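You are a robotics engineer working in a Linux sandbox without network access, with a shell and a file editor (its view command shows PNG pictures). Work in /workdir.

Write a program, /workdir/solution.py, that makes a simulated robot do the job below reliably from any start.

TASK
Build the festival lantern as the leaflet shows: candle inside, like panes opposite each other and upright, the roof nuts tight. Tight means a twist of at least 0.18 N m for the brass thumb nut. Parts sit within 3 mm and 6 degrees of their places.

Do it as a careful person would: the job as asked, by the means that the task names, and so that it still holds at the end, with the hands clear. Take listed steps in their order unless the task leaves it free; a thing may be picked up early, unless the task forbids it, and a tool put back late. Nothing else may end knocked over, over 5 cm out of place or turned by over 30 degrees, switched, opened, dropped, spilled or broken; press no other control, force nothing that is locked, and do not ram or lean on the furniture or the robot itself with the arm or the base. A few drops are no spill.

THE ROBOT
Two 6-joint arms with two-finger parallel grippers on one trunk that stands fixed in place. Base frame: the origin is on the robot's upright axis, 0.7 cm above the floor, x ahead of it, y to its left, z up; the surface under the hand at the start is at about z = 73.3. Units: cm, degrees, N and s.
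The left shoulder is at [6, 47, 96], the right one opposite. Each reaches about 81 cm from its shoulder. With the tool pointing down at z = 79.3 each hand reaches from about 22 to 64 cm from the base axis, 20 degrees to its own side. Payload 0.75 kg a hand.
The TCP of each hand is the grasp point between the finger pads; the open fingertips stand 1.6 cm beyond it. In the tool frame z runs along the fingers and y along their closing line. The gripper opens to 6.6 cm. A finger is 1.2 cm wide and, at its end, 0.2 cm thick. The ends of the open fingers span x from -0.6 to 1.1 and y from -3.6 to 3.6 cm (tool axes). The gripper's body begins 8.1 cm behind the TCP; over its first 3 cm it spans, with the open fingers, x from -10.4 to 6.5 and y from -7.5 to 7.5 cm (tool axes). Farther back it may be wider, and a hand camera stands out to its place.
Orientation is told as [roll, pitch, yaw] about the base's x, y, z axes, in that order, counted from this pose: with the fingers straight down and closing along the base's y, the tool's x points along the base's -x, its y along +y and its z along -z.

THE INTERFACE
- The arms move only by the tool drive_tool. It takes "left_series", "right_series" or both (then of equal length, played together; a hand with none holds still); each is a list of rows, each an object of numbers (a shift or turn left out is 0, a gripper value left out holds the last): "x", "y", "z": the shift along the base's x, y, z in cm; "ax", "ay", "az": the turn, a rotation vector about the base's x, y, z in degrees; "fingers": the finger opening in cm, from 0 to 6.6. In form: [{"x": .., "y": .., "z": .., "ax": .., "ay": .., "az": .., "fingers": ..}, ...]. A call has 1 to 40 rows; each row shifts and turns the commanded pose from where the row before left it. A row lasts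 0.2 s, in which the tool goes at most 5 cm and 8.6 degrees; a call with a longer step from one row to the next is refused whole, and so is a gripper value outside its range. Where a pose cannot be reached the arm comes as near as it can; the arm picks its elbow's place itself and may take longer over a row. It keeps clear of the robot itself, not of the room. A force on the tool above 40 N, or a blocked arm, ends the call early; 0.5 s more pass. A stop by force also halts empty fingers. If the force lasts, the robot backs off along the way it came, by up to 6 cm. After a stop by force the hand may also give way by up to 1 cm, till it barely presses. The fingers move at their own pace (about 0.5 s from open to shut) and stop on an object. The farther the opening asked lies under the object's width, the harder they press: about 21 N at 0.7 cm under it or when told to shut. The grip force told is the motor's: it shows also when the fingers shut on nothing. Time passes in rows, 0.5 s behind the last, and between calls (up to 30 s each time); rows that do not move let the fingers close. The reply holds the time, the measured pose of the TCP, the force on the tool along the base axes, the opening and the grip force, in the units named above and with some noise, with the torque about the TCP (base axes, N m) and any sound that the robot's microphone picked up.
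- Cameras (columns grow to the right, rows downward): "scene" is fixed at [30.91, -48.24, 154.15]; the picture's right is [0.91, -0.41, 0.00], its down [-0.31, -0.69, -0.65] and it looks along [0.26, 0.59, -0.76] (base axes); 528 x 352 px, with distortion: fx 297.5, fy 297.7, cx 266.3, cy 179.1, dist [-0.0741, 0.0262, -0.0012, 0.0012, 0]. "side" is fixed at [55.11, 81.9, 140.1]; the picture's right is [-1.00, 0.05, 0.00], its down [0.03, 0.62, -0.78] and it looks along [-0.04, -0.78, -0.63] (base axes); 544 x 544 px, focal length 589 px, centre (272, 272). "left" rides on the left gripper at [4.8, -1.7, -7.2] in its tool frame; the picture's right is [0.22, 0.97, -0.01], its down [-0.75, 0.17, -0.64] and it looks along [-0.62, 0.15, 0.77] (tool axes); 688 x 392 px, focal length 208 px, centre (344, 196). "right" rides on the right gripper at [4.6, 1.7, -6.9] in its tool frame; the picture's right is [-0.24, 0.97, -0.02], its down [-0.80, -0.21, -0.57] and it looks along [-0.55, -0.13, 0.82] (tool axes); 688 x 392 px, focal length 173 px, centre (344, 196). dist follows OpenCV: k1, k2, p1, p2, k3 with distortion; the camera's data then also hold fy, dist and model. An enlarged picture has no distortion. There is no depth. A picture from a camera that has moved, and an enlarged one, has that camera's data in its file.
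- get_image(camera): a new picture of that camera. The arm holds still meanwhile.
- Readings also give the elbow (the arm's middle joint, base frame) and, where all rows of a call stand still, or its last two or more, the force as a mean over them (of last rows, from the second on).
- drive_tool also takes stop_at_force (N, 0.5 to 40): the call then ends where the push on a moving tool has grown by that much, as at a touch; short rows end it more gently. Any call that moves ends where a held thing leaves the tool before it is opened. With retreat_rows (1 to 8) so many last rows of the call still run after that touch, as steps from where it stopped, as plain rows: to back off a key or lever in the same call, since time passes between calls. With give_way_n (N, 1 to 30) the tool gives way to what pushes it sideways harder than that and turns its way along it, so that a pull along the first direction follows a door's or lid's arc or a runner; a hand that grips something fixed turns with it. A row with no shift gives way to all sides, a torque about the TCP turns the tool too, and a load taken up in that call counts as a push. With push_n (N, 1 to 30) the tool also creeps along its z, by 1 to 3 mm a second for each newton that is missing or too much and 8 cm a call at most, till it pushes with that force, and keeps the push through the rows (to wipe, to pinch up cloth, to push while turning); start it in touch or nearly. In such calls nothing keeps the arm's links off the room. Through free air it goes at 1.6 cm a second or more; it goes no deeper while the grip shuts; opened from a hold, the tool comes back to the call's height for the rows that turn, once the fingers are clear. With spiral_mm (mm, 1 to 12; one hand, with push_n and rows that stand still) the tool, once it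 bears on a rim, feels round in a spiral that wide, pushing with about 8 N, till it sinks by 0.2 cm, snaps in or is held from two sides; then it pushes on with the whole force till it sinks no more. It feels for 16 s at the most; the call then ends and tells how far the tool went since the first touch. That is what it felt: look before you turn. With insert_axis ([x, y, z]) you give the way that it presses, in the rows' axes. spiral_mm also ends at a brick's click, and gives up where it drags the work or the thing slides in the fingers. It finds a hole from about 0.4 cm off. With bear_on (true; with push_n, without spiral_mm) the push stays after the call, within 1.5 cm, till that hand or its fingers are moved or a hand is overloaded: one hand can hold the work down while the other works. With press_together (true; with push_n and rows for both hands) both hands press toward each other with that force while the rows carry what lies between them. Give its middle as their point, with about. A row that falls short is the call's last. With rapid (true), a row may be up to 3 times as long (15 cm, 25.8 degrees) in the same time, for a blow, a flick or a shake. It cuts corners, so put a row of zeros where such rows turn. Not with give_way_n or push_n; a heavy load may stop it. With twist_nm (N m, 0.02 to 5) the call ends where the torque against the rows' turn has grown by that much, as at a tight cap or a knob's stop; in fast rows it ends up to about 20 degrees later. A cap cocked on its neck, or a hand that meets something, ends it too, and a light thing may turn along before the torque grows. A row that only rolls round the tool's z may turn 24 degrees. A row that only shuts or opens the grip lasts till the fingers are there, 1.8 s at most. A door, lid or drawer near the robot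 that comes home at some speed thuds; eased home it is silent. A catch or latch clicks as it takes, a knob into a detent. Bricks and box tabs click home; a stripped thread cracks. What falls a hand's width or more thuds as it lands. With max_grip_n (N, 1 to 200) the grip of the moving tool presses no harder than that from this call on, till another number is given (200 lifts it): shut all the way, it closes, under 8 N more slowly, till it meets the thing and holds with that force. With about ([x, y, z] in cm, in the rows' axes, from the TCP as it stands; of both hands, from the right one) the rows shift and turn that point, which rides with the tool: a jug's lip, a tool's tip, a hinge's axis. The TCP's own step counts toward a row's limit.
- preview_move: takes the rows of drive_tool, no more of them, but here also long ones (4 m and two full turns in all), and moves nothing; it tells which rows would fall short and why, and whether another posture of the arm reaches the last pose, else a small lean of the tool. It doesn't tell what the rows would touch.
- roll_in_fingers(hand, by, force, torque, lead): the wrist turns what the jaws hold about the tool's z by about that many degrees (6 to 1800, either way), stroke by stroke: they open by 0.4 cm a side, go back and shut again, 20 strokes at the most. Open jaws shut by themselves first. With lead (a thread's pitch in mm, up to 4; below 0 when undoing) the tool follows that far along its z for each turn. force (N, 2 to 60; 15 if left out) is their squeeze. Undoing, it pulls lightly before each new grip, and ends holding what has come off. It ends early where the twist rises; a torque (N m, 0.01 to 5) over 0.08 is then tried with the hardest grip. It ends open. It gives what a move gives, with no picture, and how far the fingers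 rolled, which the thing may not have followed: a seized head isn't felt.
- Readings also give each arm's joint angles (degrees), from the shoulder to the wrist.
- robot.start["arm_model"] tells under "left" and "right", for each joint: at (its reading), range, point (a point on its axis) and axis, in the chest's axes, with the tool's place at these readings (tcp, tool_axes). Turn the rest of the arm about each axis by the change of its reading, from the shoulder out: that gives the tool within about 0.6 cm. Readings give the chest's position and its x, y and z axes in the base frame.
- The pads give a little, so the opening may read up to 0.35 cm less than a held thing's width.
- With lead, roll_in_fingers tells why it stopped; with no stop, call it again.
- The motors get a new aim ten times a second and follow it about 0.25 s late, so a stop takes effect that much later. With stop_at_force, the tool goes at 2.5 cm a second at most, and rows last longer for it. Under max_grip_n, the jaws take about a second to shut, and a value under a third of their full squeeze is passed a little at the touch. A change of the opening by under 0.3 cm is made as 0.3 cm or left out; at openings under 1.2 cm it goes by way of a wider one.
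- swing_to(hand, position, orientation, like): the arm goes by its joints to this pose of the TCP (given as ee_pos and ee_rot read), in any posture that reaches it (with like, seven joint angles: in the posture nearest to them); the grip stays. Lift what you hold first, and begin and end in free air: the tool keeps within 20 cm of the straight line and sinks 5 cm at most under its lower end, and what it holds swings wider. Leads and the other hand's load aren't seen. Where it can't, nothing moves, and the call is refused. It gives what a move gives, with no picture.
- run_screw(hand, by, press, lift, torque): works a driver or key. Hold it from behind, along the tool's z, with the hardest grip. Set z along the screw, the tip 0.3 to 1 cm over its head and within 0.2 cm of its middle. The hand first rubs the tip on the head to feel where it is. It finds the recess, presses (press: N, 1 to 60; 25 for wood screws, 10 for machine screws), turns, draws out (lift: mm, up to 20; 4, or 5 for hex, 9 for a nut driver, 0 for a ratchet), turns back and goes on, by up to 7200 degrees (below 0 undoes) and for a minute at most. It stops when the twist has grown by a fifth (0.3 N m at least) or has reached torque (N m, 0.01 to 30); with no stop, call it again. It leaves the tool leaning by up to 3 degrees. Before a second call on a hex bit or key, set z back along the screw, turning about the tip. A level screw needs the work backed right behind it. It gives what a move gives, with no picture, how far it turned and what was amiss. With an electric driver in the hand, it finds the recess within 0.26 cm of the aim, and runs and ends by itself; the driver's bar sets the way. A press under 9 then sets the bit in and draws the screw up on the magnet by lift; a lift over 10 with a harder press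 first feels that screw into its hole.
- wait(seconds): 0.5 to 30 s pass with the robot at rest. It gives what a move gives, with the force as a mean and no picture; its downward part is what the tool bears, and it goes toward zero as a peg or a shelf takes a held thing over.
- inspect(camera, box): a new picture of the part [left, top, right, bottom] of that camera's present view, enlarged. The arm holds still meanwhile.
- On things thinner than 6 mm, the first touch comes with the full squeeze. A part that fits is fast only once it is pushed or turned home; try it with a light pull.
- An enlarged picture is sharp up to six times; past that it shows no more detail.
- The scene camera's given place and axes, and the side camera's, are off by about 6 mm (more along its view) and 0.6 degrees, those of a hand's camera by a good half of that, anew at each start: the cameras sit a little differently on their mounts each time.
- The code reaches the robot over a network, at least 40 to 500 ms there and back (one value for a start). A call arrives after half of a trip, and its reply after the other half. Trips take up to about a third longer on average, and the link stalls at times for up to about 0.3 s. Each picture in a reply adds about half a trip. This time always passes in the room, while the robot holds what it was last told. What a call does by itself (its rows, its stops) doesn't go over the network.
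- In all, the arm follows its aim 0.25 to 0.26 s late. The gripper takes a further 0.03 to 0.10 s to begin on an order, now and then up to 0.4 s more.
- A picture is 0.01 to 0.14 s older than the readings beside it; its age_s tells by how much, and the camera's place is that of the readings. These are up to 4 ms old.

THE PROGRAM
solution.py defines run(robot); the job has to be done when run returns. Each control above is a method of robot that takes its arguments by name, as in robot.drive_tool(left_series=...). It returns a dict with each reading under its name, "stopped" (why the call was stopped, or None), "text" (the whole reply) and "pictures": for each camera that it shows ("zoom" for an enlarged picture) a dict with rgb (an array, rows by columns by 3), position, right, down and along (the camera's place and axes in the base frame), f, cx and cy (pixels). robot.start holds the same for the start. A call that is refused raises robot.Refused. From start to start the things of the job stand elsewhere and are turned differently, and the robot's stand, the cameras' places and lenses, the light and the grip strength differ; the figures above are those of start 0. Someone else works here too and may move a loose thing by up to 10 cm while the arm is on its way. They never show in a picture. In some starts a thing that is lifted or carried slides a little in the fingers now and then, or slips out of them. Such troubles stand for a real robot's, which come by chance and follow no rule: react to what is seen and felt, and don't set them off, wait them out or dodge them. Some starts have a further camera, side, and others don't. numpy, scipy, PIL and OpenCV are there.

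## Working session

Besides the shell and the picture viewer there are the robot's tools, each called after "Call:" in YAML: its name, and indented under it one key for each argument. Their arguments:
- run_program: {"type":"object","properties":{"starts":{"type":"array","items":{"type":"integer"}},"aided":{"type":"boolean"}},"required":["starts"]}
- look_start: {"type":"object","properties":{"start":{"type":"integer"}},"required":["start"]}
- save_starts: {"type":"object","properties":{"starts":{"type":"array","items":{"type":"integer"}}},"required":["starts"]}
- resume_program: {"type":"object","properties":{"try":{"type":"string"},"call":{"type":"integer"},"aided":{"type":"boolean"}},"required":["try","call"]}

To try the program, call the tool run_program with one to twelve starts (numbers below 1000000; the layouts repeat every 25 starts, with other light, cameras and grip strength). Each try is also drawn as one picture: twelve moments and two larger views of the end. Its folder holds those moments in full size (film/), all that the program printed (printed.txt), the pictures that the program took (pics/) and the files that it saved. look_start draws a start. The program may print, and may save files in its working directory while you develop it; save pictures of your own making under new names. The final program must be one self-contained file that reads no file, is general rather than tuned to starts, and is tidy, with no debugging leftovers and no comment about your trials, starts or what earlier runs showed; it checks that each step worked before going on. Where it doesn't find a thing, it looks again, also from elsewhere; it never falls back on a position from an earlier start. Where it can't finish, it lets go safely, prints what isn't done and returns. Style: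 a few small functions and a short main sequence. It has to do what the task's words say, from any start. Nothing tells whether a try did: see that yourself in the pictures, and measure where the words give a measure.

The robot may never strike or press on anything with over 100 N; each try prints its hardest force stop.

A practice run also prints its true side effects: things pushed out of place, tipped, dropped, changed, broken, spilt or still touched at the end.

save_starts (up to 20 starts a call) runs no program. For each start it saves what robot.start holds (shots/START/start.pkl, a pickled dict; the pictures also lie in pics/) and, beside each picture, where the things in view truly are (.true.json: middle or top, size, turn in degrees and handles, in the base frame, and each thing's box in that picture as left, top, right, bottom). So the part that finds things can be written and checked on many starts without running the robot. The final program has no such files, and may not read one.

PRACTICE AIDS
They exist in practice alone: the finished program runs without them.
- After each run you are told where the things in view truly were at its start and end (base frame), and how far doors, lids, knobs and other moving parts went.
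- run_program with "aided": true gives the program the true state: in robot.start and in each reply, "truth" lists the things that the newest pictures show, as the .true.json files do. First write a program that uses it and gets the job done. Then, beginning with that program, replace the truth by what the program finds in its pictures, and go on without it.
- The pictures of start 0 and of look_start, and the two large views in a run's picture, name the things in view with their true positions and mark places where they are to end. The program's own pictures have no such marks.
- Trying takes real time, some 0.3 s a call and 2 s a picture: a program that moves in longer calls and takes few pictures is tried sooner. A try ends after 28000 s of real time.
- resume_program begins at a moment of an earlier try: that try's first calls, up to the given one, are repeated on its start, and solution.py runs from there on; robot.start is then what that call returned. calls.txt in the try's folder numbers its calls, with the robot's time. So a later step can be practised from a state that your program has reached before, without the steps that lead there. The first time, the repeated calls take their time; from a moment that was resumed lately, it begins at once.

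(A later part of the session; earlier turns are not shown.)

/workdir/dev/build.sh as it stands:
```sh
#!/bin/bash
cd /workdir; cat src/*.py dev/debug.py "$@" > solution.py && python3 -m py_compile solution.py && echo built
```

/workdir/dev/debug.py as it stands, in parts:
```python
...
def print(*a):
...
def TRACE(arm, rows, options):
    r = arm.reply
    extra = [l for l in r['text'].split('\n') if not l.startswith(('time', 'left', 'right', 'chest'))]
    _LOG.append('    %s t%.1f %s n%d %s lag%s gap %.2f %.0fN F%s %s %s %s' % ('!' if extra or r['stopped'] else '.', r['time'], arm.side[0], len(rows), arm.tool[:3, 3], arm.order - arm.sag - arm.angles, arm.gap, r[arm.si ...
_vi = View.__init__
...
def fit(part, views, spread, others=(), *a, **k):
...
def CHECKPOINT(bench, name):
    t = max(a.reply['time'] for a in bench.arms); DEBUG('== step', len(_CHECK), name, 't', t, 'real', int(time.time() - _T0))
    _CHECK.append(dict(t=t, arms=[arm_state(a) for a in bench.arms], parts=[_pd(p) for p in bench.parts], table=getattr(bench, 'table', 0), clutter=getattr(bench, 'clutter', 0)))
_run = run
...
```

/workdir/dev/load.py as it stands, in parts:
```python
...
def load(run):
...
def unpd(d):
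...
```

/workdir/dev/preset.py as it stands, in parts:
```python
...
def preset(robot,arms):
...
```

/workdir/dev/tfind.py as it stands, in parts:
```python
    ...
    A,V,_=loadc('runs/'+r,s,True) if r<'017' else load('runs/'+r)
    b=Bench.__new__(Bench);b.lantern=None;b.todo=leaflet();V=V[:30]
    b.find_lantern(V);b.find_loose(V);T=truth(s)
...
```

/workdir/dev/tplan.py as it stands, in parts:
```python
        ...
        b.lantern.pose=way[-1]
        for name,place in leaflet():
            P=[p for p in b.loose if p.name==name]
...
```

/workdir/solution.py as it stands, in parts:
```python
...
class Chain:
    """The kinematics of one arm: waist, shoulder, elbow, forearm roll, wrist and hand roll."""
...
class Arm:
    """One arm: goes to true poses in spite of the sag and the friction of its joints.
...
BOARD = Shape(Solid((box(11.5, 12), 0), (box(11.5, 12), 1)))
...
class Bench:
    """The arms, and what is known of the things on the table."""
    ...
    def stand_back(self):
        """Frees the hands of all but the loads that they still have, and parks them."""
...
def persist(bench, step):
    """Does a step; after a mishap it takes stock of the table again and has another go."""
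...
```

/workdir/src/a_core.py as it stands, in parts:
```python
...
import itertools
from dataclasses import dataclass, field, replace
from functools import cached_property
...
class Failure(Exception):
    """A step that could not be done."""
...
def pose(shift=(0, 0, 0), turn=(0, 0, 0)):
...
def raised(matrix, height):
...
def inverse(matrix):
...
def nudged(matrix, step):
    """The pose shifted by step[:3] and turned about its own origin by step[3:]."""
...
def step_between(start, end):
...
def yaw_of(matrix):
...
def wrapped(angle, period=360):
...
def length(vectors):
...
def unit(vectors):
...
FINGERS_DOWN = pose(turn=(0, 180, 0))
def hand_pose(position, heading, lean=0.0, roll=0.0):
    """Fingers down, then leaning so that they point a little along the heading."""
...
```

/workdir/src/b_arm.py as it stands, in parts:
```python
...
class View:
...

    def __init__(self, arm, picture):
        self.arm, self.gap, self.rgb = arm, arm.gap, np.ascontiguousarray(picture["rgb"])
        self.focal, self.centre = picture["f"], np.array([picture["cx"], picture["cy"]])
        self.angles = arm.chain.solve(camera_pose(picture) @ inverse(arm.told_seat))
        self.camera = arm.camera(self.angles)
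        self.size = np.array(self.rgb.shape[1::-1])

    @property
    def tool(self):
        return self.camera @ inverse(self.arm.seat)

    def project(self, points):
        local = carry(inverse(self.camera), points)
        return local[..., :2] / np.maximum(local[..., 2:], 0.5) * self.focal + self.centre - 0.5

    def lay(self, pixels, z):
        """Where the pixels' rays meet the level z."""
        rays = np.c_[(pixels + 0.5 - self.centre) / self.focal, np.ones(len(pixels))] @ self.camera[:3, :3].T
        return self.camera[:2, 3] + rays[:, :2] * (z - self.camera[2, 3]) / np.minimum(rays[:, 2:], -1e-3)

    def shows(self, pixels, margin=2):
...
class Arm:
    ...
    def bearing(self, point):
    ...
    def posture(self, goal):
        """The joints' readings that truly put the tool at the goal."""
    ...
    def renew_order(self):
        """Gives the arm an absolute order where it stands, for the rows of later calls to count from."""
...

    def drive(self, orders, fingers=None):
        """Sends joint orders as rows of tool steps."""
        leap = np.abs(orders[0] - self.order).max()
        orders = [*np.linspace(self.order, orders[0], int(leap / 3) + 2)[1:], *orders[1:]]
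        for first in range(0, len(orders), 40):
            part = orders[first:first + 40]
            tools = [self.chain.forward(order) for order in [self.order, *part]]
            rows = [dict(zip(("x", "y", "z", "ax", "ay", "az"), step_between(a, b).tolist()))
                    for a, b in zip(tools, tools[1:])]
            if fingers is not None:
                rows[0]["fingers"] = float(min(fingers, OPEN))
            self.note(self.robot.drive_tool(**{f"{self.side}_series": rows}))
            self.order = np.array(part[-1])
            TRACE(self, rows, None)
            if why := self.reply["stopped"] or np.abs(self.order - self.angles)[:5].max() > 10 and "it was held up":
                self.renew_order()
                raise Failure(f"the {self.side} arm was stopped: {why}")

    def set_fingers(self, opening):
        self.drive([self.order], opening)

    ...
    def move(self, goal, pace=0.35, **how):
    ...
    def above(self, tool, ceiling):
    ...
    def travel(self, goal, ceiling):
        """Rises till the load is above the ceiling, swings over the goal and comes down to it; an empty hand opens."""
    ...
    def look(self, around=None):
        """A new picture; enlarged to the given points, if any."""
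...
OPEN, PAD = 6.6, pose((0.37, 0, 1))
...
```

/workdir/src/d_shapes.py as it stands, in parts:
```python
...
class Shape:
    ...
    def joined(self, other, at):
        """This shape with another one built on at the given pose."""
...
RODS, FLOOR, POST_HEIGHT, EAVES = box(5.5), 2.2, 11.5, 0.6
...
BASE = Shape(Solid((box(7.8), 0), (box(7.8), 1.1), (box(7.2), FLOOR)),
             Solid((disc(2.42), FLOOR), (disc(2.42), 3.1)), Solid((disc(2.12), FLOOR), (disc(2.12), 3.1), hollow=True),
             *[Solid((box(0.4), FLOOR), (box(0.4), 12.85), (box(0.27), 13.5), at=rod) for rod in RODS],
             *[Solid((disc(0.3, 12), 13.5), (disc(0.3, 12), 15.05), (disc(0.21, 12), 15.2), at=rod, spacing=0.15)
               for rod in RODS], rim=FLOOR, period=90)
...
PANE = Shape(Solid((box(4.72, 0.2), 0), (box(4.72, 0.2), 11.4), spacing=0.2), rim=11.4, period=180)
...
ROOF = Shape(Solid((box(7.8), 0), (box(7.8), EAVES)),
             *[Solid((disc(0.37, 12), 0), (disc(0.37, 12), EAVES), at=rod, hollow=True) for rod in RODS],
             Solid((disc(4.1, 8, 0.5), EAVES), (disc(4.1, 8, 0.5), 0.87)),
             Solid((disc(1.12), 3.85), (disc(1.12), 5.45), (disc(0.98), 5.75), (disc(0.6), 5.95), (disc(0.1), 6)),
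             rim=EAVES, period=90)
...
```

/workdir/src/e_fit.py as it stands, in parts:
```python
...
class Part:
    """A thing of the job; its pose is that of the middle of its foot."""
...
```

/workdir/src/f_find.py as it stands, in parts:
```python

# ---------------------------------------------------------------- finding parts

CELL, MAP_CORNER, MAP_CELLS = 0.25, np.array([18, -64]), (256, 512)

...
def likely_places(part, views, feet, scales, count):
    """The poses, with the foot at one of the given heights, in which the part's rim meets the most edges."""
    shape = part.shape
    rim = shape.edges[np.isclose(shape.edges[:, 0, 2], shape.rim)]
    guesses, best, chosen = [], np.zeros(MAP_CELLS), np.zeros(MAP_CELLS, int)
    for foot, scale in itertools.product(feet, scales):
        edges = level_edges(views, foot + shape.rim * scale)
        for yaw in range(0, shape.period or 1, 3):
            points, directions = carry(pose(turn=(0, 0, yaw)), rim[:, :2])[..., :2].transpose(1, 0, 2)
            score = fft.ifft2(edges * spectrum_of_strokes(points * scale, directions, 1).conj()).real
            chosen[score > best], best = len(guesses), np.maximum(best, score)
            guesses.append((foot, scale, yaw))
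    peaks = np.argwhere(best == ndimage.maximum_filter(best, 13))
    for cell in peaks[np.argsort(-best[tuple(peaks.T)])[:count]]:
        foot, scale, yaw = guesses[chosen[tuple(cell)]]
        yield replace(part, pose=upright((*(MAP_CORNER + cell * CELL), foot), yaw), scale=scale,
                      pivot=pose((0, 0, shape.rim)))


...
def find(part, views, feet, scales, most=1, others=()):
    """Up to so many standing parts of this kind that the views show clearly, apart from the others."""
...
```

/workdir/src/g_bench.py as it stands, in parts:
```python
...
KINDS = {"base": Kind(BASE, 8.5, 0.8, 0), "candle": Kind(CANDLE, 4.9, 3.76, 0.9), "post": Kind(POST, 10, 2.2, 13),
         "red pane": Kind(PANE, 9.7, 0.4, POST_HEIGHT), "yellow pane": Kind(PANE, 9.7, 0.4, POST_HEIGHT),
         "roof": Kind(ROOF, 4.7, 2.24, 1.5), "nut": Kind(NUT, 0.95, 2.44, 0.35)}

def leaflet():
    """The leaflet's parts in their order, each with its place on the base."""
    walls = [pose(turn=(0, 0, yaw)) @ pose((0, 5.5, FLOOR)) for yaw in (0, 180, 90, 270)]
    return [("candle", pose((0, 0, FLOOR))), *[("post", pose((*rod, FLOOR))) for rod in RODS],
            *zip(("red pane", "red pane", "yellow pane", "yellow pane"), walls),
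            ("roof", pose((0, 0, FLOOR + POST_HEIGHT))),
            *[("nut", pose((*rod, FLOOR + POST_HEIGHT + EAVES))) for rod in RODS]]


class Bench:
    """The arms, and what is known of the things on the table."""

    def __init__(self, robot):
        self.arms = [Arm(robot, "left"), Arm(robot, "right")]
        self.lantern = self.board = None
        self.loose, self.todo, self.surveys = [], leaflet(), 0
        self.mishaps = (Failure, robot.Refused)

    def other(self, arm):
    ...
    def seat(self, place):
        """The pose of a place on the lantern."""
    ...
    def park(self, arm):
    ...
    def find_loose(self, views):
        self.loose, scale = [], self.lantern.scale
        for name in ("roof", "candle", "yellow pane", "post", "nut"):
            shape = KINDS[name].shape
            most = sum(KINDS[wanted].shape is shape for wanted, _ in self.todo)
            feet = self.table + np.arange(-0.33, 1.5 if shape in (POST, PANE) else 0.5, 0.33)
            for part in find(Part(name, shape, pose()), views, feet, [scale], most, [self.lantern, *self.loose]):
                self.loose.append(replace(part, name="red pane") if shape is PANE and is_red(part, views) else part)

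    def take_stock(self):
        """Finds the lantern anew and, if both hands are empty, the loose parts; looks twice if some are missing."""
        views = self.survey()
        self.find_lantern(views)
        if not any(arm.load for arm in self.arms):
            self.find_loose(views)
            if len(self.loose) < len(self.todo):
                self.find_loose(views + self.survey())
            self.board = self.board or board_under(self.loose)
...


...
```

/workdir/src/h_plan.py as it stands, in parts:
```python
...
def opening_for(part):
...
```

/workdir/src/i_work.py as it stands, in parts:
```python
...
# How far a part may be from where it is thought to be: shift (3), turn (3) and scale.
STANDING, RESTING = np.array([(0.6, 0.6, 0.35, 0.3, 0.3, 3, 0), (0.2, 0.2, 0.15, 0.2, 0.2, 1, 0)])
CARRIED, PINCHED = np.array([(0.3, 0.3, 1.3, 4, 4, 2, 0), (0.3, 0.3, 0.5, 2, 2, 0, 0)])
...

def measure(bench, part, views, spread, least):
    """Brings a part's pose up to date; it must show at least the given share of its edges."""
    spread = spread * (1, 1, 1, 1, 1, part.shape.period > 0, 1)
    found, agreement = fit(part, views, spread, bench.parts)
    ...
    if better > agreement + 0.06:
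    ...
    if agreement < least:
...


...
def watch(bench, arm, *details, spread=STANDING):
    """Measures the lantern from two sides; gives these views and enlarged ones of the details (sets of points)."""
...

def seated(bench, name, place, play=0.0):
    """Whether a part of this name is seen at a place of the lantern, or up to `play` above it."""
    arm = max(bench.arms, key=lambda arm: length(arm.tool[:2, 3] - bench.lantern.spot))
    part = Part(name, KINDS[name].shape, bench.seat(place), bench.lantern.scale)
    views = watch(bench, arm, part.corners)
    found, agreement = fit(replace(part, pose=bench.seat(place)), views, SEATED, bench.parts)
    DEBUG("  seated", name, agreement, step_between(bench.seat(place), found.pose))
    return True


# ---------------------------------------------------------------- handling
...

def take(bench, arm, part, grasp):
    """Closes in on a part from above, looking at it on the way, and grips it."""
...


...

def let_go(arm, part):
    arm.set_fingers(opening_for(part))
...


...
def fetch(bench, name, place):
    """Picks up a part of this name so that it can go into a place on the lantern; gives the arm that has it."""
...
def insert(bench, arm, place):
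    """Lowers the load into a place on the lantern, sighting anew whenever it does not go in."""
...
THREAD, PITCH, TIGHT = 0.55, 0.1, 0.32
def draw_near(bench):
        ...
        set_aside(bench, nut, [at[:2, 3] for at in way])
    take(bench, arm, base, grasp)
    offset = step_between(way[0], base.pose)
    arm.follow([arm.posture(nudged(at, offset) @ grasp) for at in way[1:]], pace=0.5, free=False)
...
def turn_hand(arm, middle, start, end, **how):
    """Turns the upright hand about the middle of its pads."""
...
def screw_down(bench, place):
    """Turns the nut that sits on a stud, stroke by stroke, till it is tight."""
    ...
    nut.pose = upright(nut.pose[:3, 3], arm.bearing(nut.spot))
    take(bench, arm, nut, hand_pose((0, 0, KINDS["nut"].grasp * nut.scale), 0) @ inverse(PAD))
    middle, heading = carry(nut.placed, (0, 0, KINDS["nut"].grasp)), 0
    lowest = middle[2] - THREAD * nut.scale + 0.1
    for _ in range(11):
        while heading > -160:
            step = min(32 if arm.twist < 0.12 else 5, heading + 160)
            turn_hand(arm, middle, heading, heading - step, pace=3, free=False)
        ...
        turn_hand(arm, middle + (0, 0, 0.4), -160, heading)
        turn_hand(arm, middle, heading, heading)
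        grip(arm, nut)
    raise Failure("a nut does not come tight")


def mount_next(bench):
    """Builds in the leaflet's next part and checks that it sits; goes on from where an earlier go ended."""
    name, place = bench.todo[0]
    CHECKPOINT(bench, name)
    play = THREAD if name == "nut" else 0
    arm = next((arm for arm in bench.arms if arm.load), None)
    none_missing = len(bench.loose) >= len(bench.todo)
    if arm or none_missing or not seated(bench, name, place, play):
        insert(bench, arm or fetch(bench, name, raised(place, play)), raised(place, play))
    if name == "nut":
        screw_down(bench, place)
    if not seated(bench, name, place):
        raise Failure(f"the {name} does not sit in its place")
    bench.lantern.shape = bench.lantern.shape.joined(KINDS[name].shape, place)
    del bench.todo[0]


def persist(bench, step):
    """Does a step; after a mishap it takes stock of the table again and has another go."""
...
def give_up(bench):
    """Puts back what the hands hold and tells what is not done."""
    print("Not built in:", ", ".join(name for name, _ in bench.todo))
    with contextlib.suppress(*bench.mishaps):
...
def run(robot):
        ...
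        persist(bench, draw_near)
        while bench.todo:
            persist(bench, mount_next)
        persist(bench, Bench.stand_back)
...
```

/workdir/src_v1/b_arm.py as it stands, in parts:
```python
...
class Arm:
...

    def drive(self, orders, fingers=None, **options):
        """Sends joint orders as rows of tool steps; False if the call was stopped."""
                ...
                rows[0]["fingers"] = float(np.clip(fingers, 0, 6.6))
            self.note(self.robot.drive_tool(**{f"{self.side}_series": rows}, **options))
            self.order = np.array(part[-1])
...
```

View /tmp/s.png

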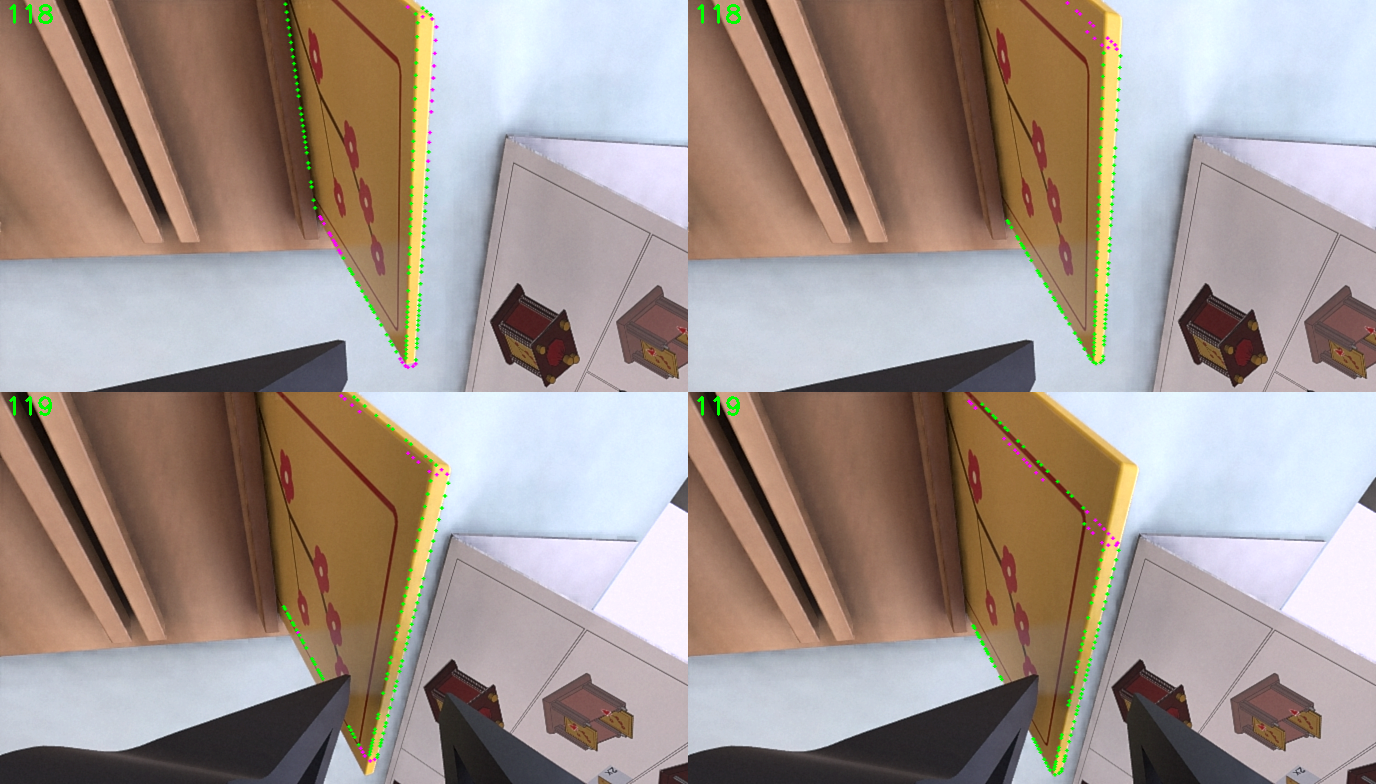

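```bash
cd /workdir && cat > dev/ed.py <<'E'
def sub(f,a,b):
    f='/workdir/src/'+f if '/' not in f else f
    s=open(f).read(); assert s.count(a)==1,(f,a,s.count(a)); open(f,'w').write(s.replace(a,b))
def between(f,a,b,new):
    f='/workdir/src/'+f;s=open(f).read();i=s.index(a);j=s.index(b,i) if b else len(s);open(f,'w').write(s[:i]+new+s[j:])
E
python3 - <<'E'
exec(open('/workdir/dev/ed.py').read())
sub('f_find.py','for yaw in range(0, shape.period or 1, 3):','for yaw in yaw_of(part.pose) - shape.period / 2 + np.arange(0, shape.period or 1, 3):')
between('i_work.py','def take(','def let_go','''def reach_for(bench, arm, part, grasp):
    """Closes in on a part from above, looking at it on the way, till the fingers stand beside it."""
    bench.park(bench.other(arm))
    views, over = [], raised(part.pose @ grasp, 8)
    for tool in (arm.above(over @ pose((5, 5 * arm.sign, 0)), bench.ceiling), over):
        arm.travel(tool, bench.ceiling)
        views.append(arm.look(part.corners))
    measure(bench, part, views, LEANING if part.shape is PANE else STANDING, 0.4)
    arm.move(raised(part.pose @ grasp, 3.2), pace=0.6, fingers=opening_for(part))
    measure(bench, part, [arm.look(part.corners)], RESTING, 0.35)
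    for height in (2, 1.2, 0.5, 0):
        arm.move(raised(part.pose @ grasp, height))
        if arm.push > 12:
            raise Failure(f"the fingers met something above the {part.name}")
    DEBUG("  at grasp", step_between(part.pose @ grasp @ PAD, arm.tool @ PAD), arm.push)


def grip(arm, part):
    arm.set_fingers(0, max_grip_n=200)
    DEBUG("  grip", part.name, arm.gap, KINDS[part.name].width * part.scale)
    if not -0.25 < arm.gap - KINDS[part.name].width * part.scale < 0.4:
        raise Failure(f"the fingers missed the {part.name}")


def pick_up(bench, arm, part, grasp):
    """Grips a part and lifts it; a pane is first held lightly, so that it can settle between the pads."""
    reach_for(bench, arm, part, grasp)
    if part.shape is PANE:
        arm.set_fingers(0, max_grip_n=7)
    else:
        grip(arm, part)
    cant = np.cross(arm.tool[:3, 1], (part.pose @ grasp)[:3, 1])
    squared = nudged(arm.tool @ PAD, np.r_[0, 0, 0, unit(cant) * np.degrees(np.arcsin(length(cant)))])
    arm.load, arm.hold = part, PAD @ inverse(squared) @ part.pose
    arm.hold[1, 3] = 0
    part.origin, part.pivot = part.pose, pose((inverse(arm.hold) @ PAD)[:3, 3])
    arm.move(raised(arm.tool, 2.5), pace=0.5)
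    grip(arm, part)


''')
sub('i_work.py','    take(bench, arm, base, grasp)\n','    reach_for(bench, arm, base, grasp)\n    grip(arm, base)\n')
sub('i_work.py','''    take(bench, arm, nut, hand_pose((0, 0, KINDS["nut"].grasp * nut.scale), 0) @ inverse(PAD))
''','''    reach_for(bench, arm, nut, hand_pose((0, 0, KINDS["nut"].grasp * nut.scale), 0) @ inverse(PAD))
''')
sub('i_work.py','''    for _ in range(11):
''','''    for _ in range(11):
        grip(arm, nut)
''')
sub('i_work.py','''        turn_hand(arm, middle, heading, heading)
        grip(arm, nut)
''','''        turn_hand(arm, middle, heading, heading)
''')
between('i_work.py','STANDING, RESTING','\n\ndef measure','''STANDING, LEANING = np.array([(0.6, 0.6, 0.35, 0.3, 0.3, 3, 0), (0.6, 0.6, 0.35, 2.5, 0.3, 3, 0)])
CARRIED, PINCHED = np.array([(0.3, 0.3, 1.3, 4, 4, 2, 0), (0.3, 0.3, 0.5, 2, 2, 0, 0)])
RESTING, SEATED = np.array([(0.25, 0.25, 0.05, 0.2, 0.2, 1, 0), (0.15, 0.15, 0.5, 0.5, 0.5, 2, 0)])
DRAWN = np.array([1.8, 1.8, 0.4, 0.3, 0.3, 10, 0])
''')
sub('b_arm.py','def drive(self, orders, fingers=None):','def drive(self, orders, fingers=None, **options):')
sub('b_arm.py','''_series": rows}))''','''_series": rows}, **options))''')
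sub('b_arm.py','''    def set_fingers(self, opening):
        self.drive([self.order], opening)''','''    def set_fingers(self, opening, **options):
        self.drive([self.order], opening, **options)''')
# the part counts as built on from the moment it is let go
between('i_work.py','def seated(','\n\n# ------','''def seated(bench, name, place, play=0.0):
    """Whether a part of this name is seen at a place of the lantern, or up to `play` above it."""
    arm = max(bench.arms, key=lambda arm: length(arm.tool[:2, 3] - bench.lantern.spot))
    part = Part(name, KINDS[name].shape, bench.seat(place), bench.lantern.scale)
    views = watch(bench, arm, part.corners)
    rest = replace(bench.lantern, shape=built(bench.done))
    found, agreement = fit(replace(part, pose=bench.seat(place)), views, SEATED, [rest])
    DEBUG("  seated", name, agreement, step_between(bench.seat(place), found.pose))
    return True
''')
between('i_work.py','def mount_next','def persist','''def mount_next(bench):
    """Builds in the leaflet's next part and checks that it sits; goes on from where an earlier go ended."""
    name, place = LEAFLET[bench.done]
    CHECKPOINT(bench, name)
    play = THREAD if name == "nut" else 0
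    arm = next((arm for arm in bench.arms if arm.load), None)
    if arm or not bench.missing or not seated(bench, name, place, play):
        bench.lantern.shape = built(bench.done)
        insert(bench, arm or fetch(bench, name, raised(place, play)), raised(place, play))
    if name == "nut":
        screw_down(bench, place)
    bench.lantern.shape = built(bench.done + 1)
    if not seated(bench, name, place):
        raise Failure(f"the {name} does not sit in its place")
    bench.done += 1


''')
sub('i_work.py','name for name, _ in bench.todo','name for name, _ in LEAFLET[bench.done:]')
sub('i_work.py','''        while bench.todo:
''','''        for _ in LEAFLET:
''')
between('g_bench.py','\ndef leaflet','class Bench','''# The leaflet's parts in their order, each with its place on the base.
WALLS = [pose(turn=(0, 0, yaw)) @ pose((0, 5.5, FLOOR)) for yaw in (0, 180, 90, 270)]
LEAFLET = [("candle", pose((0, 0, FLOOR))), *[("post", pose((*rod, FLOOR))) for rod in RODS],
           *zip(("red pane", "red pane", "yellow pane", "yellow pane"), WALLS),
           ("roof", pose((0, 0, FLOOR + POST_HEIGHT))),
           *[("nut", pose((*rod, FLOOR + POST_HEIGHT + EAVES))) for rod in RODS]]


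def built(count):
    """The lantern's shape with so many of the leaflet's parts on it."""
    shape = BASE
    for name, place in LEAFLET[:count]:
        shape = shape.joined(KINDS[name].shape, place)
    return shape


''')
sub('g_bench.py','self.loose, self.todo, self.surveys = [], leaflet(), 0','self.loose, self.done, self.surveys = [], 0, 0')
sub('g_bench.py','for wanted, _ in self.todo','for wanted, _ in LEAFLET[self.done:]')
sub('g_bench.py','if len(self.loose) < len(self.todo):','if self.missing:')
sub('g_bench.py','''    @property
    def ceiling''','''    @property
    def missing(self):
        return len(LEAFLET) - self.done - len(self.loose)

    @property
    def ceiling''')
sub('/workdir/dev/tplan.py','leaflet()','LEAFLET')
sub('/workdir/dev/tfind.py','b.todo=leaflet()','b.done=0')
sub('/workdir/dev/debug.py',"clutter=getattr(bench, 'clutter', 0)))","clutter=getattr(bench, 'clutter', 0), done=bench.done))")
E
cat > /tmp/t.py <<'E'
exec(open('/workdir/dev/load.py').read())
for r,n,rng in (('038_start17',8,4),('038_start0',10,2),('038_start24',10,2)):
    A,V,D=load('runs/'+r);C=pickle.load(open(f'runs/{r}/check.pkl','rb'));L=unpd(C[-1]['parts'][0]);L.shape=built(n)
    full=[v for v in V[30:] if v.focal==v.arm.lens['f']];runs=[];cur=[]
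    for v in full:
        cur=cur+[v] if cur and cur[-1].n==v.n-1 else [v]
        if len(cur)==30: runs.append(cur);cur=[]
    print(r,L.pose[:3,3],len(runs))
    for vs in runs[:rng]:
        LL=[]
        def DEBUG(*a): LL.append(a)
        find(L,vs,[L.pose[2,3]],[L.scale]);print(len(LL),max(LL,key=lambda a:a[3])[2:])
        for v in vs: v.__dict__.pop('edges',0)
E
OMP_NUM_THREADS=1 python3 /tmp/t.py
```

```text
038_start17 [29.61  5.59 72.75] 4
6 (array([29.6 ,  5.58, 72.77]), np.float64(0.4751022863160118))
5 (array([29.63,  5.56, 72.7 ]), np.float64(0.4657085209827388))
8 (array([29.62,  5.6 , 72.74]), np.float64(0.47905481382370846))
7 (array([29.61,  5.59, 72.74]), np.float64(0.47203946808106384))
038_start0 [30.86  5.79 73.66] 4
4 (array([30.82,  5.81, 73.61]), np.float64(0.5334146069773198))
90 (array([31.5 ,  7.07, 73.62]), np.float64(0.24413036409204936))
038_start24 [30.69  3.91 73.52] 4
4 (array([30.67,  3.84, 73.52]), np.float64(0.5570560568994388))
8 (array([30.67,  3.82, 73.51]), np.float64(0.5568227403613324))
```

```bash
cd /workdir && python3 - <<'E'
exec(open('/workdir/dev/ed.py').read())
sub('g_bench.py','''        shape = shape.joined(KINDS[name].shape, place)
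''','''        shape = shape.joined(KINDS[name].shape, place)
        if name == "roof":
            shape.rim = place[2, 3] + ROOF.rim
''')
sub('g_bench.py','return len(LEAFLET) - self.done - len(self.loose)','return Counter(name for name, _ in LEAFLET[self.done:]) - Counter(part.name for part in self.loose)')
sub('i_work.py','not bench.missing or','name not in bench.missing or')
sub('a_core.py','from dataclasses','from collections import Counter\nfrom dataclasses')
E
grep -n '== step' runs/038_start0/debug.txt | tail -2; awk 'NR<4' runs/038_start0/calls.txt | cut -c1-150; grep -n '== step 8' runs/038_start17/debug.txt; grep -B3 -A6 ' 121[0-9]\.' runs/038_start17/calls.txt | cut -c1-100 | head -20
```

```text
946:== step 8 yellow pane t 1103.40 real 1086
1035:== step 9 roof t 1207.00 real 1200
1 0.9 s swing_to
2 1.8 s swing_to
3 2.8 s drive_tool
1050:== step 8 yellow pane t 1209.80 real 1043
505 1204.4 s inspect
506 1205.2 s inspect
507 1209.8 s drive_tool
508 1210.2 s inspect
509 1210.9 s inspect
510 1219.0 s drive_tool
511 1221.0 s drive_tool
512 1227.9 s drive_tool
513 1229.7 s drive_tool
514 1230.2 s inspect
515 1233.4 s drive_tool
516 1233.8 s inspect
```

```bash
cd /workdir && cat > dev/resume.py <<'E'
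# usage: resume.py RUN STEP [count]  -> builds solution.py that goes on from that checkpoint
import sys,pickle,zlib,base64,os,numpy as np
r,k=sys.argv[1],int(sys.argv[2]);count=int(sys.argv[3]) if len(sys.argv)>3 else 99
c=pickle.load(open(f'/workdir/runs/{r}/check.pkl','rb'))[k];c.setdefault('done',k)
for a in c['arms']: a['lens']=dict(a['lens'],rgb=a['lens']['rgb']*0);a['reply']={x:y for x,y in a['reply'].items() if x!='pictures'}
for p in c['parts']: p.pop('shape')
c['clutter']=np.float16(c['clutter'])
call=[l.split()[0] for l in open(f'/workdir/runs/{r}/calls.txt') if l[0].isdigit() and abs(float(l.split()[1])-c['t'])<.35][0]
open('/tmp/preset.py','w').write('''
import zlib,base64
_C=pickle.loads(zlib.decompress(base64.b64decode(%r)))
def _run(robot):
    b=Bench.__new__(Bench);b.arms=[]
    for s in _C['arms']:
        a=Arm.__new__(Arm);a.__dict__.update(s);a.chain=Chain.__new__(Chain);a.chain.__dict__.update(s['chain']);a.load=None;a.robot=robot;b.arms.append(a)
    P=[Part(**p,shape=BOARD if p['name']=='board' else KINDS[p['name']].shape) for p in _C['parts']]
    b.lantern,b.board,*b.loose=P;b.table,b.clutter,b.done,b.surveys,b.mishaps=_C['table'],np.float32(_C['clutter']),_C['done'],1,(Failure,robot.Refused)
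    b.lantern.shape=built(b.done)
    for _ in LEAFLET[b.done:][:%d]:
        if %r: persist(b,mount_next)
        else: mount_next(b)
    b.stand_back()
'''%(base64.b64encode(zlib.compress(pickle.dumps(c))),count,'P' in os.environ))
os.system('/workdir/dev/build.sh /tmp/preset.py');print('try',r,'call',call)
E
python3 dev/resume.py 038_start0 9
```

```text
built
try 038_start0 call 585
```

Call:
resume_program:
  try: "038_start0"
  call: 585

```text
start 0: the program ran to its end; ended at 1689 s after 205 calls; force stops 0; side effects: none; picture: runs/039_start0/film.png
truly, at the start (base frame, cm): lantern base middle [59.2, 9.7, 80.8], turned -99.0 degrees; grooved post middle [47.3, 45.4, 80.0], turned 91.0 degrees; grooved post middle [54.0, 45.9, 80.0], turned -35.0 degrees; grooved post middle [59.1, 42.8, 80.0], turned -69.0 degrees; grooved post middle [64.3, 43.8, 80.0], turned -117.0 degrees; red lantern pane middle [49.1, 30.9, 79.9], turned -83.0 degrees; yellow lantern pane middle [60.9, 32.2, 79.9], turned -83.0 degrees; red lantern pane middle [55.0, 31.6, 79.9], turned -83.0 degrees; yellow lantern pane middle [66.8, 32.9, 79.9], turned -83.0 degrees; battery candle middle [56.8, -27.2, 76.9], turned 111.0 degrees; lantern roof middle [62.1, -13.7, 76.3], turned -94.0 degrees; brass thumb nut middle [46.4, -4.9, 74.2], turned 81.0 degrees; brass thumb nut middle [47.5, -10.3, 74.2], turned 72.0 degrees; brass thumb nut middle [41.1, -15.6, 74.2], turned 49.0 degrees; brass thumb nut middle [47.2, -27.4, 74.2], turned 61.0 degrees; pine parts board middle [57.7, 36.4, 74.8], turned -83.0 degrees
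truly, at the end (base frame, cm): lantern base middle [32.2, 6.2, 80.8], turned -123.0 degrees; grooved post middle [39.7, 7.8, 81.2], turned 57.0 degrees; grooved post middle [33.8, -1.3, 81.2], turned -33.0 degrees; grooved post middle [30.6, 13.7, 81.2], turned -123.0 degrees; grooved post middle [24.6, 4.6, 81.2], turned -124.0 degrees; red lantern pane middle [27.6, 9.1, 81.1], turned -123.0 degrees; yellow lantern pane middle [29.1, 1.7, 81.1], turned -33.0 degrees; red lantern pane middle [36.7, 3.2, 81.1], turned -123.0 degrees; yellow lantern pane middle [35.1, 10.8, 81.1], turned 147.0 degrees; battery candle middle [32.1, 6.2, 79.1], turned 153.0 degrees; lantern roof middle [32.2, 6.2, 89.8], turned -33.0 degrees; brass thumb nut middle [39.7, 7.8, 88.4], turned 11.0 degrees; brass thumb nut middle [47.5, -10.3, 74.2], turned 72.0 degrees; brass thumb nut middle [41.1, -15.6, 74.2], turned 49.0 degrees; brass thumb nut middle [47.2, -27.4, 74.2], turned 61.0 degrees; yellow walnut dish middle [46.6, -50.2, 75.0], turned 167.0 degrees
 ~~~~~~~~~~^^^^^^^^^^^^^^
  File "solution.py", line 1208, in screw_down
    turn_hand(arm, middle, heading, heading - step, pace=3, free=False)
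    ~~~~~~~~~^^^^^^^^^^^^^^^^^^^^^^^^^^^^^^^^^^^^^^^^^^^^^^^^^^^^^^^^^^
  File "solution.py", line 1193, in turn_hand
    arm.follow([arm.posture(hand_pose(middle, heading) @ inverse(PAD)) for heading in headings], **how)
    ~~~~~~~~~~^^^^^^^^^^^^^^^^^^^^^^^^^^^^^^^^^^^^^^^^^^^^^^^^^^^^^^^^^^^^^^^^^^^^^^^^^^^^^^^^^^^^^^^^^
  File "solution.py", line 290, in follow
    self.drive(aims[1:] + self.sag + self.friction * ways, fingers)
    ~~~~~~~~~~^^^^^^^^^^^^^^^^^^^^^^^^^^^^^^^^^^^^^^^^^^^^^^^^^^^^^
  File "solution.py", line 275, in drive
    raise Failure(f"the {self.side} arm was stopped: {why}")
<run_path>.Failure: the left arm was stopped: stopped in row 6 (left hand): the held thing left the tool; the commanded pose is now the measured one
```

```bash
cd /workdir; grep -v '^    \.' runs/039_start0/debug.txt | cut -c1-170 | head -90 | awk 'NR>10'; grep '^    [.!] t' runs/039_start0/debug.txt | tail -22 | cut -c1-150
```

```text
   down 1.48 [-0.01 -0.1   1.42] 0.10
   down 1.18 [ 0.03 -0.06  1.32] -0.10
   down 0.81 [-0.09 -0.03  0.8 ] -1.10
   down 0.35 [-0.05 -0.    0.42] 0.50
   down 0.05 [-0.05  0.02  0.27] -0.40
   down -0.25 [-0.02  0.05  0.02] 2.80
   down -0.55 [0.   0.11 0.01] 5.30
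  measure base 0.64 [ 0.03 -0.    0.01 -0.16 -0.19  0.13] [30.84  5.85 73.62]
  seated roof 0.68 [-0.    0.03  0.01  0.19 -0.07  0.13]
== step 1 nut t 1290.20 real 70
plan nut right [46.39 -5.01] cost 23.72 lean 20.00 [45.94 49.62 74.35  0.17 36.16  1.54] [59.18 50.84 41.81  1.98 67.33 -3.88]
  measure nut 0.68 [-0.04  0.    0.01  0.   -0.   -0.  ] [46.36 -5.03 73.53]
  measure nut 0.66 [-0.01  0.03  0.   -0.   -0.    0.  ] [46.32 -5.02 73.53]
  at grasp [ 0.14  0.15  0.19  0.37 -0.25 -0.02] 2.10
  grip nut 2.39 2.41
  grip nut 2.39 2.41
  measure base 0.61 [-0.   -0.02  0.03 -0.25 -0.08  0.12] [30.86  5.84 73.65]
  measure base 0.59 [ 0.04 -0.05 -0.01  0.02  0.04 -0.34] [30.92  5.86 73.64]
  measure nut 0.66 [-0.05 -0.01  0.07  0.11 -0.05 -0.  ] [38.07  8.22 89.75]
  seen [-0.11 -0.    1.41  0.3   0.04  0.2 ]
   down 0.35 [ 0.02 -0.04  0.33] -0.55
   down 0.05 [ 0.04 -0.06  0.12] -0.15
   down -0.25 [ 0.03 -0.07  0.12] -4.25
   down -0.55 [0.1  0.04 0.06] 8.85
  measure nut 0.70 [ 0.03 -0.09  0.03 -0.   -0.    0.  ] [38.13  8.14 88.37]
  measure nut 0.71 [ 0.01 -0.02  0.    0.   -0.   -0.  ] [38.13  8.12 88.37]
  at grasp [-0.09  0.01 -0.07  0.04  0.02 -0.05] 0.70
  grip nut 2.39 2.41
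   stroke [ 0.02 -0.01 -0.09] 3.00
  grip nut 2.34 2.41
   stroke [-0.    0.14 -0.17] 1.80
  grip nut 2.39 2.41
   stroke [ 0.11  0.11 -0.06] 0.50
  grip nut 2.39 2.41
   stroke [0.29 0.08 0.08] 0.90
  grip nut 2.34 2.41
   stroke [ 0.13  0.02 -0.11] 0.20
  grip nut 2.39 2.41
   stroke [0.12 0.03 0.04] 0.50
  grip nut 2.39 2.41
   stroke [0.02 0.1  0.04] 0.90
  grip nut 2.34 2.41
   twist 7 -96 0.15 2.34 0.60
   twist 7 -101 0.24 2.34 0.00
   twist 7 -106 0.29 2.34 -2.20
   twist 7 -111 0.26 2.37 0.60
    ! t1688.4 l n6 [37.38  8.03 89.92] lag[ 0.49 -0.21  0.26  0.13 -0.39  2.4 ] gap 0.00 12N F[0.7, -1.9, 2.5]  STOPPED stopped in row 6 (left hand): the held thing left 
PRINT  ~~~~~~~~~~^^^^^^^^^^^^^^
  File "solution.py", line 1208, in screw_down
    turn_hand(arm, middle, heading, heading - step, pace=3, free=False)
    ~~~~~~~~~^^^^^^^^^^^^^^^^^^^^^^^^^^^^^^^^^^^^^^^^^^^^^^^^^^^^^^^^^^
  File "solution.py", line 1193, in turn_hand
    arm.follow([arm.posture(hand_pose(middle, heading) @ inverse(PAD)) for heading in headings], **how)
    ~~~~~~~~~~^^^^^^^^^^^^^^^^^^^^^^^^^^^^^^^^^^^^^^^^^^^^^^^^^^^^^^^^^^^^^^^^^^^^^^^^^^^^^^^^^^^^^^^^^
  File "solution.py", line 290, in follow
    self.drive(aims[1:] + self.sag + self.friction * ways, fingers)
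    ~~~~~~~~~~^^^^^^^^^^^^^^^^^^^^^^^^^^^^^^^^^^^^^^^^^^^^^^^^^^^^^
  File "solution.py", line 275, in drive
    raise Failure(f"the {self.side} arm was stopped: {why}")
<run_path>.Failure: the left arm was stopped: stopped in row 6 (left hand): the held thing left the tool; the commanded pose is now the measured one

real 667
    . t1637.4 l n6 [37.98  7.91 89.94] lag[-0.29 -0.46  0.6   0.45 -0.76  0.37] gap 2.37 21N F[3.0, -3.9, 0.8]   
    . t1639.5 l n7 [37.86  8.04 89.94] lag[-0.25 -0.75  1.06  0.32 -1.24  0.32] gap 2.37 21N F[4.9, -5.1, 0.6]   
    . t1641.7 l n7 [37.8   8.22 89.93] lag[-0.14 -0.6   0.85  0.09 -0.98  0.29] gap 2.37 21N F[1.6, -1.6, -1.0]   
    . t1643.9 l n7 [37.82  8.39 89.9 ] lag[ 0.01 -0.25  0.37 -0.16 -0.48  0.71] gap 2.37 21N F[3.0, -3.4, 0.9]   
    . t1645.0 l n1 [37.83  8.32 89.93] lag[ 0.06 -0.29  0.48 -0.18 -0.47  0.56] gap 4.26 0N F[2.8, -3.7, -0.4]   
    . t1654.0 l n40 [38.45  7.73 90.97] lag[-0.04  0.53  0.3   0.7   0.09 -0.63] gap 4.26 0N F[2.2, -3.0, 1.7]   
    . t1661.2 l n32 [38.02  8.49 90.17] lag[-0.05 -0.25  0.11 -0.03  0.02 -0.04] gap 4.26 0N F[3.3, -3.7, -0.5]   
    . t1662.8 l n4 [38.05  8.45 90.03] lag[-0.05  0.79  0.48 -0.05 -0.2   0.13] gap 4.26 0N F[1.5, -1.5, 1.3]   
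    . t1663.9 l n1 [38.06  8.45 89.98] lag[-0.04  0.8   0.24 -0.08  0.12  0.03] gap 2.34 21N F[2.3, -2.1, 4.4]   
    . t1665.9 l n6 [38.17  8.53 89.95] lag[-0.02  0.68 -0.72  0.09  0.44  0.31] gap 2.34 21N F[0.8, 1.0, -5.7]   
    . t1667.8 l n6 [38.25  8.46 90.04] lag[-0.05  1.19 -1.33  0.33  0.88  0.22] gap 2.34 21N F[-0.6, 1.7, -5.1]   
    . t1669.8 l n6 [38.37  8.29 89.97] lag[-0.19  0.9  -0.99  0.56  0.49  0.12] gap 2.34 21N F[-3.5, 4.4, -6.1]   
    . t1671.9 l n7 [38.38  8.15 89.97] lag[-0.32  0.56 -0.55  0.7  -0.08 -0.12] gap 2.34 21N F[-3.3, 3.8, -6.5]   
    . t1673.9 l n6 [38.29  8.05 90.01] lag[-0.44  0.44 -0.46  0.8  -0.13  0.24] gap 2.34 21N F[-2.3, 3.0, -6.0]   
    . t1676.1 l n7 [38.19  7.94 89.96] lag[-0.43 -0.04  0.06  0.66 -0.33  0.68] gap 2.37 21N F[-0.6, 0.4, -0.9]   
    . t1678.3 l n7 [38.    7.83 89.97] lag[-0.24 -0.53  0.78  0.42 -0.77  0.13] gap 2.34 21N F[4.8, -5.2, 0.8]   
    . t1680.5 l n7 [37.6   7.81 89.92] lag[ 0.11 -0.8   1.11  0.42 -1.26  0.96] gap 2.34 22N F[0.1, -1.0, 0.6]   
    . t1682.0 l n4 [37.57  7.85 89.92] lag[ 0.15 -0.51  0.6   0.34 -0.7   1.41] gap 2.34 21N F[0.2, -1.4, 0.0]   
    . t1683.6 l n4 [37.48  7.86 89.95] lag[ 0.2  -0.58  0.78  0.41 -1.03  2.05] gap 2.34 21N F[-0.2, -2.1, -2.2]   
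    . t1685.2 l n4 [37.39  7.88 89.95] lag[ 0.36 -0.48  0.63  0.22 -0.96  1.95] gap 2.37 21N F[1.4, -3.1, 0.6]   
    . t1686.7 l n4 [37.25  7.94 89.94] lag[ 0.47 -0.32  0.35  0.22 -0.89  0.76] gap 2.34 21N F[-0.7, 0.3, -0.6]   
    ! t1688.4 l n6 [37.38  8.03 89.92] lag[ 0.49 -0.21  0.26  0.13 -0.39  2.4 ] gap 0.00 12N F[0.7, -1.9, 2.5]  STOPPED stopped in row 6 (left hand): 
```

View /workdir/runs/039_start0/film.png

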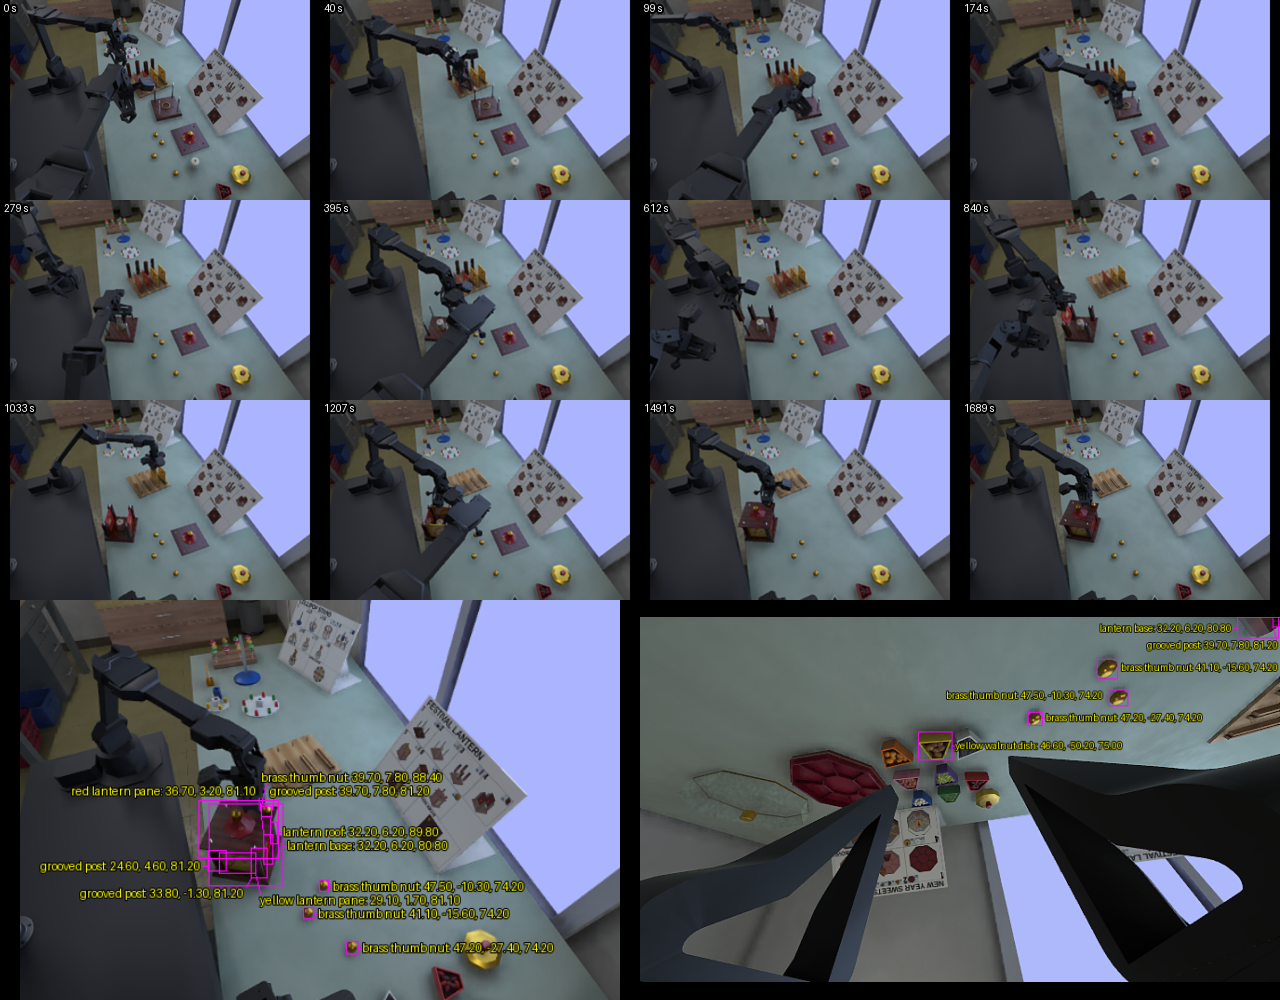

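```bash
cd /workdir && python3 - <<'E'
exec(open('/workdir/dev/ed.py').read())
sub('/workdir/dev/resume.py','''    b.lantern.shape=built(b.done)
''','''    b.lantern.shape=built(b.done)
    if 'experiment' in globals(): return experiment(robot,b)
''')
sub('/workdir/dev/resume.py',"/tmp/preset.py');","/tmp/preset.py '+os.environ.get('EXP',''));")
sub('/workdir/dev/debug.py',"options or ''","'T%.2f' % arm.twist")
E
cat > exp/twist.py <<'E'

def experiment(robot, b):
    arm = b.arms[0]; arm.note(robot.start); arm.renew_order()
    middle = np.array([38.13, 8.12, 88.37 + .94 - .45])
    def tru():
        r = robot.get_image(camera='left'); T = r['truth']; T = T['things'] if isinstance(T, dict) and 'things' in T else T
        T = [t for v in T.values() for t in (v['things'] if isinstance(v, dict) else v)] if isinstance(T, dict) else T
        DEBUG('   truth', [(t['name'][-4:], t['centre'], t['yaw']) for t in T if t['name'] in ('lantern roof', 'brass thumb nut') and t['centre'][2] > 80])
    def heading(): return wrapped(yaw_of(arm.tool @ FINGERS_DOWN) - arm.bearing(middle))
    def slow(h0, h1, per, **o):
        hs = np.arange(h0, h1, -per if h1 < h0 else per)[1:]
        orders = [arm.posture(hand_pose(middle, arm.bearing(middle) + h) @ inverse(PAD)) + arm.sag for h in hs]
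        try: arm.drive(orders, **o); return False
        except Failure as e: return True
    note = arm.renew_order
    def ren():
        DEBUG('   stop at', heading(), arm.twist); arm.note(robot.drive_tool(left_series=[dict(fingers=4.2)])); note()
    arm.renew_order = ren
    for a, c in ((160, 130), (130, 100), (100, 130), (130, 160)): slow(a, c, 3); DEBUG('free', a, c, arm.twist)
    turn_hand(arm, middle, 160, 160); tru()
    arm.set_fingers(0); slow(160, -160, 3, twist_nm=0.08); tru()
    for tw in (0.12, 0.15, 0.18, 0.21, 0.24, 0.27, 0.30):
        turn_hand(arm, middle + (0, 0, .4), heading(), 20); turn_hand(arm, middle, 20, 20); arm.set_fingers(0)
        DEBUG('twist', tw, 'from', heading())
        stopped = slow(20, -10, 1.5, twist_nm=tw)
        if not stopped: DEBUG('   no stop', arm.twist); arm.set_fingers(4.2)
        tru()
        if not stopped: break
E
EXP=exp/twist.py python3 dev/resume.py 039_start0 1; grep ' 1662\.' runs/039_start0/calls.txt; grep -h -o 'gap [0-9.]* [1-9][0-9]*N' runs/03[678]*/debug.txt -m1 | tr '\n' ' '
```

```text
built
try 039_start0 call 626
775 1662.8 s drive_tool
gap 0.78 21N gap 2.57 33N gap 2.20 24N gap 0.78 21N gap 0.82 28N gap 0.78 21N gap 2.54 33N gap 2.25 33N gap 2.20 24N 
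```

Call:
resume_program:
  try: "039_start0"
  call: 775
  aided: true

```text
start 0: the program ran to its end; ended at 1737 s after 40 calls; force stops 0; side effects: none; picture: runs/040_start0/film.png
truly, at the start (base frame, cm): lantern base middle [59.2, 9.7, 80.8], turned -99.0 degrees; grooved post middle [47.3, 45.4, 80.0], turned 91.0 degrees; grooved post middle [54.0, 45.9, 80.0], turned -35.0 degrees; grooved post middle [59.1, 42.8, 80.0], turned -69.0 degrees; grooved post middle [64.3, 43.8, 80.0], turned -117.0 degrees; red lantern pane middle [49.1, 30.9, 79.9], turned -83.0 degrees; yellow lantern pane middle [60.9, 32.2, 79.9], turned -83.0 degrees; red lantern pane middle [55.0, 31.6, 79.9], turned -83.0 degrees; yellow lantern pane middle [66.8, 32.9, 79.9], turned -83.0 degrees; battery candle middle [56.8, -27.2, 76.9], turned 111.0 degrees; lantern roof middle [62.1, -13.7, 76.3], turned -94.0 degrees; brass thumb nut middle [46.4, -4.9, 74.2], turned 81.0 degrees; brass thumb nut middle [47.5, -10.3, 74.2], turned 72.0 degrees; brass thumb nut middle [41.1, -15.6, 74.2], turned 49.0 degrees; brass thumb nut middle [47.2, -27.4, 74.2], turned 61.0 degrees; pine parts board middle [57.7, 36.4, 74.8], turned -83.0 degrees
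truly, at the end (base frame, cm): lantern base middle [31.0, 6.0, 80.8], turned -117.0 degrees; grooved post middle [38.4, 8.3, 81.2], turned 63.0 degrees; grooved post middle [33.3, -1.3, 81.2], turned -27.0 degrees; grooved post middle [28.7, 13.4, 81.2], turned -117.0 degrees; grooved post middle [23.7, 3.7, 81.2], turned -118.0 degrees; red lantern pane middle [26.2, 8.4, 81.1], turned -117.0 degrees; yellow lantern pane middle [28.4, 1.2, 81.1], turned -27.0 degrees; red lantern pane middle [35.8, 3.5, 81.1], turned -118.0 degrees; yellow lantern pane middle [33.4, 10.9, 81.1], turned 153.0 degrees; lantern roof middle [31.0, 6.0, 89.8], turned -27.0 degrees; brass thumb nut middle [38.4, 8.3, 88.4], turned 20.0 degrees; brass thumb nut middle [47.5, -10.3, 74.2], turned 72.0 degrees; brass thumb nut middle [41.1, -15.6, 74.2], turned 49.0 degrees; brass thumb nut middle [47.2, -27.4, 74.2], turned 61.0 degrees; yellow walnut dish middle [46.6, -50.2, 75.0], turned 167.0 degrees; white melon seed dish middle [47.8, -43.1, 75.0], turned 10.0 degrees
```

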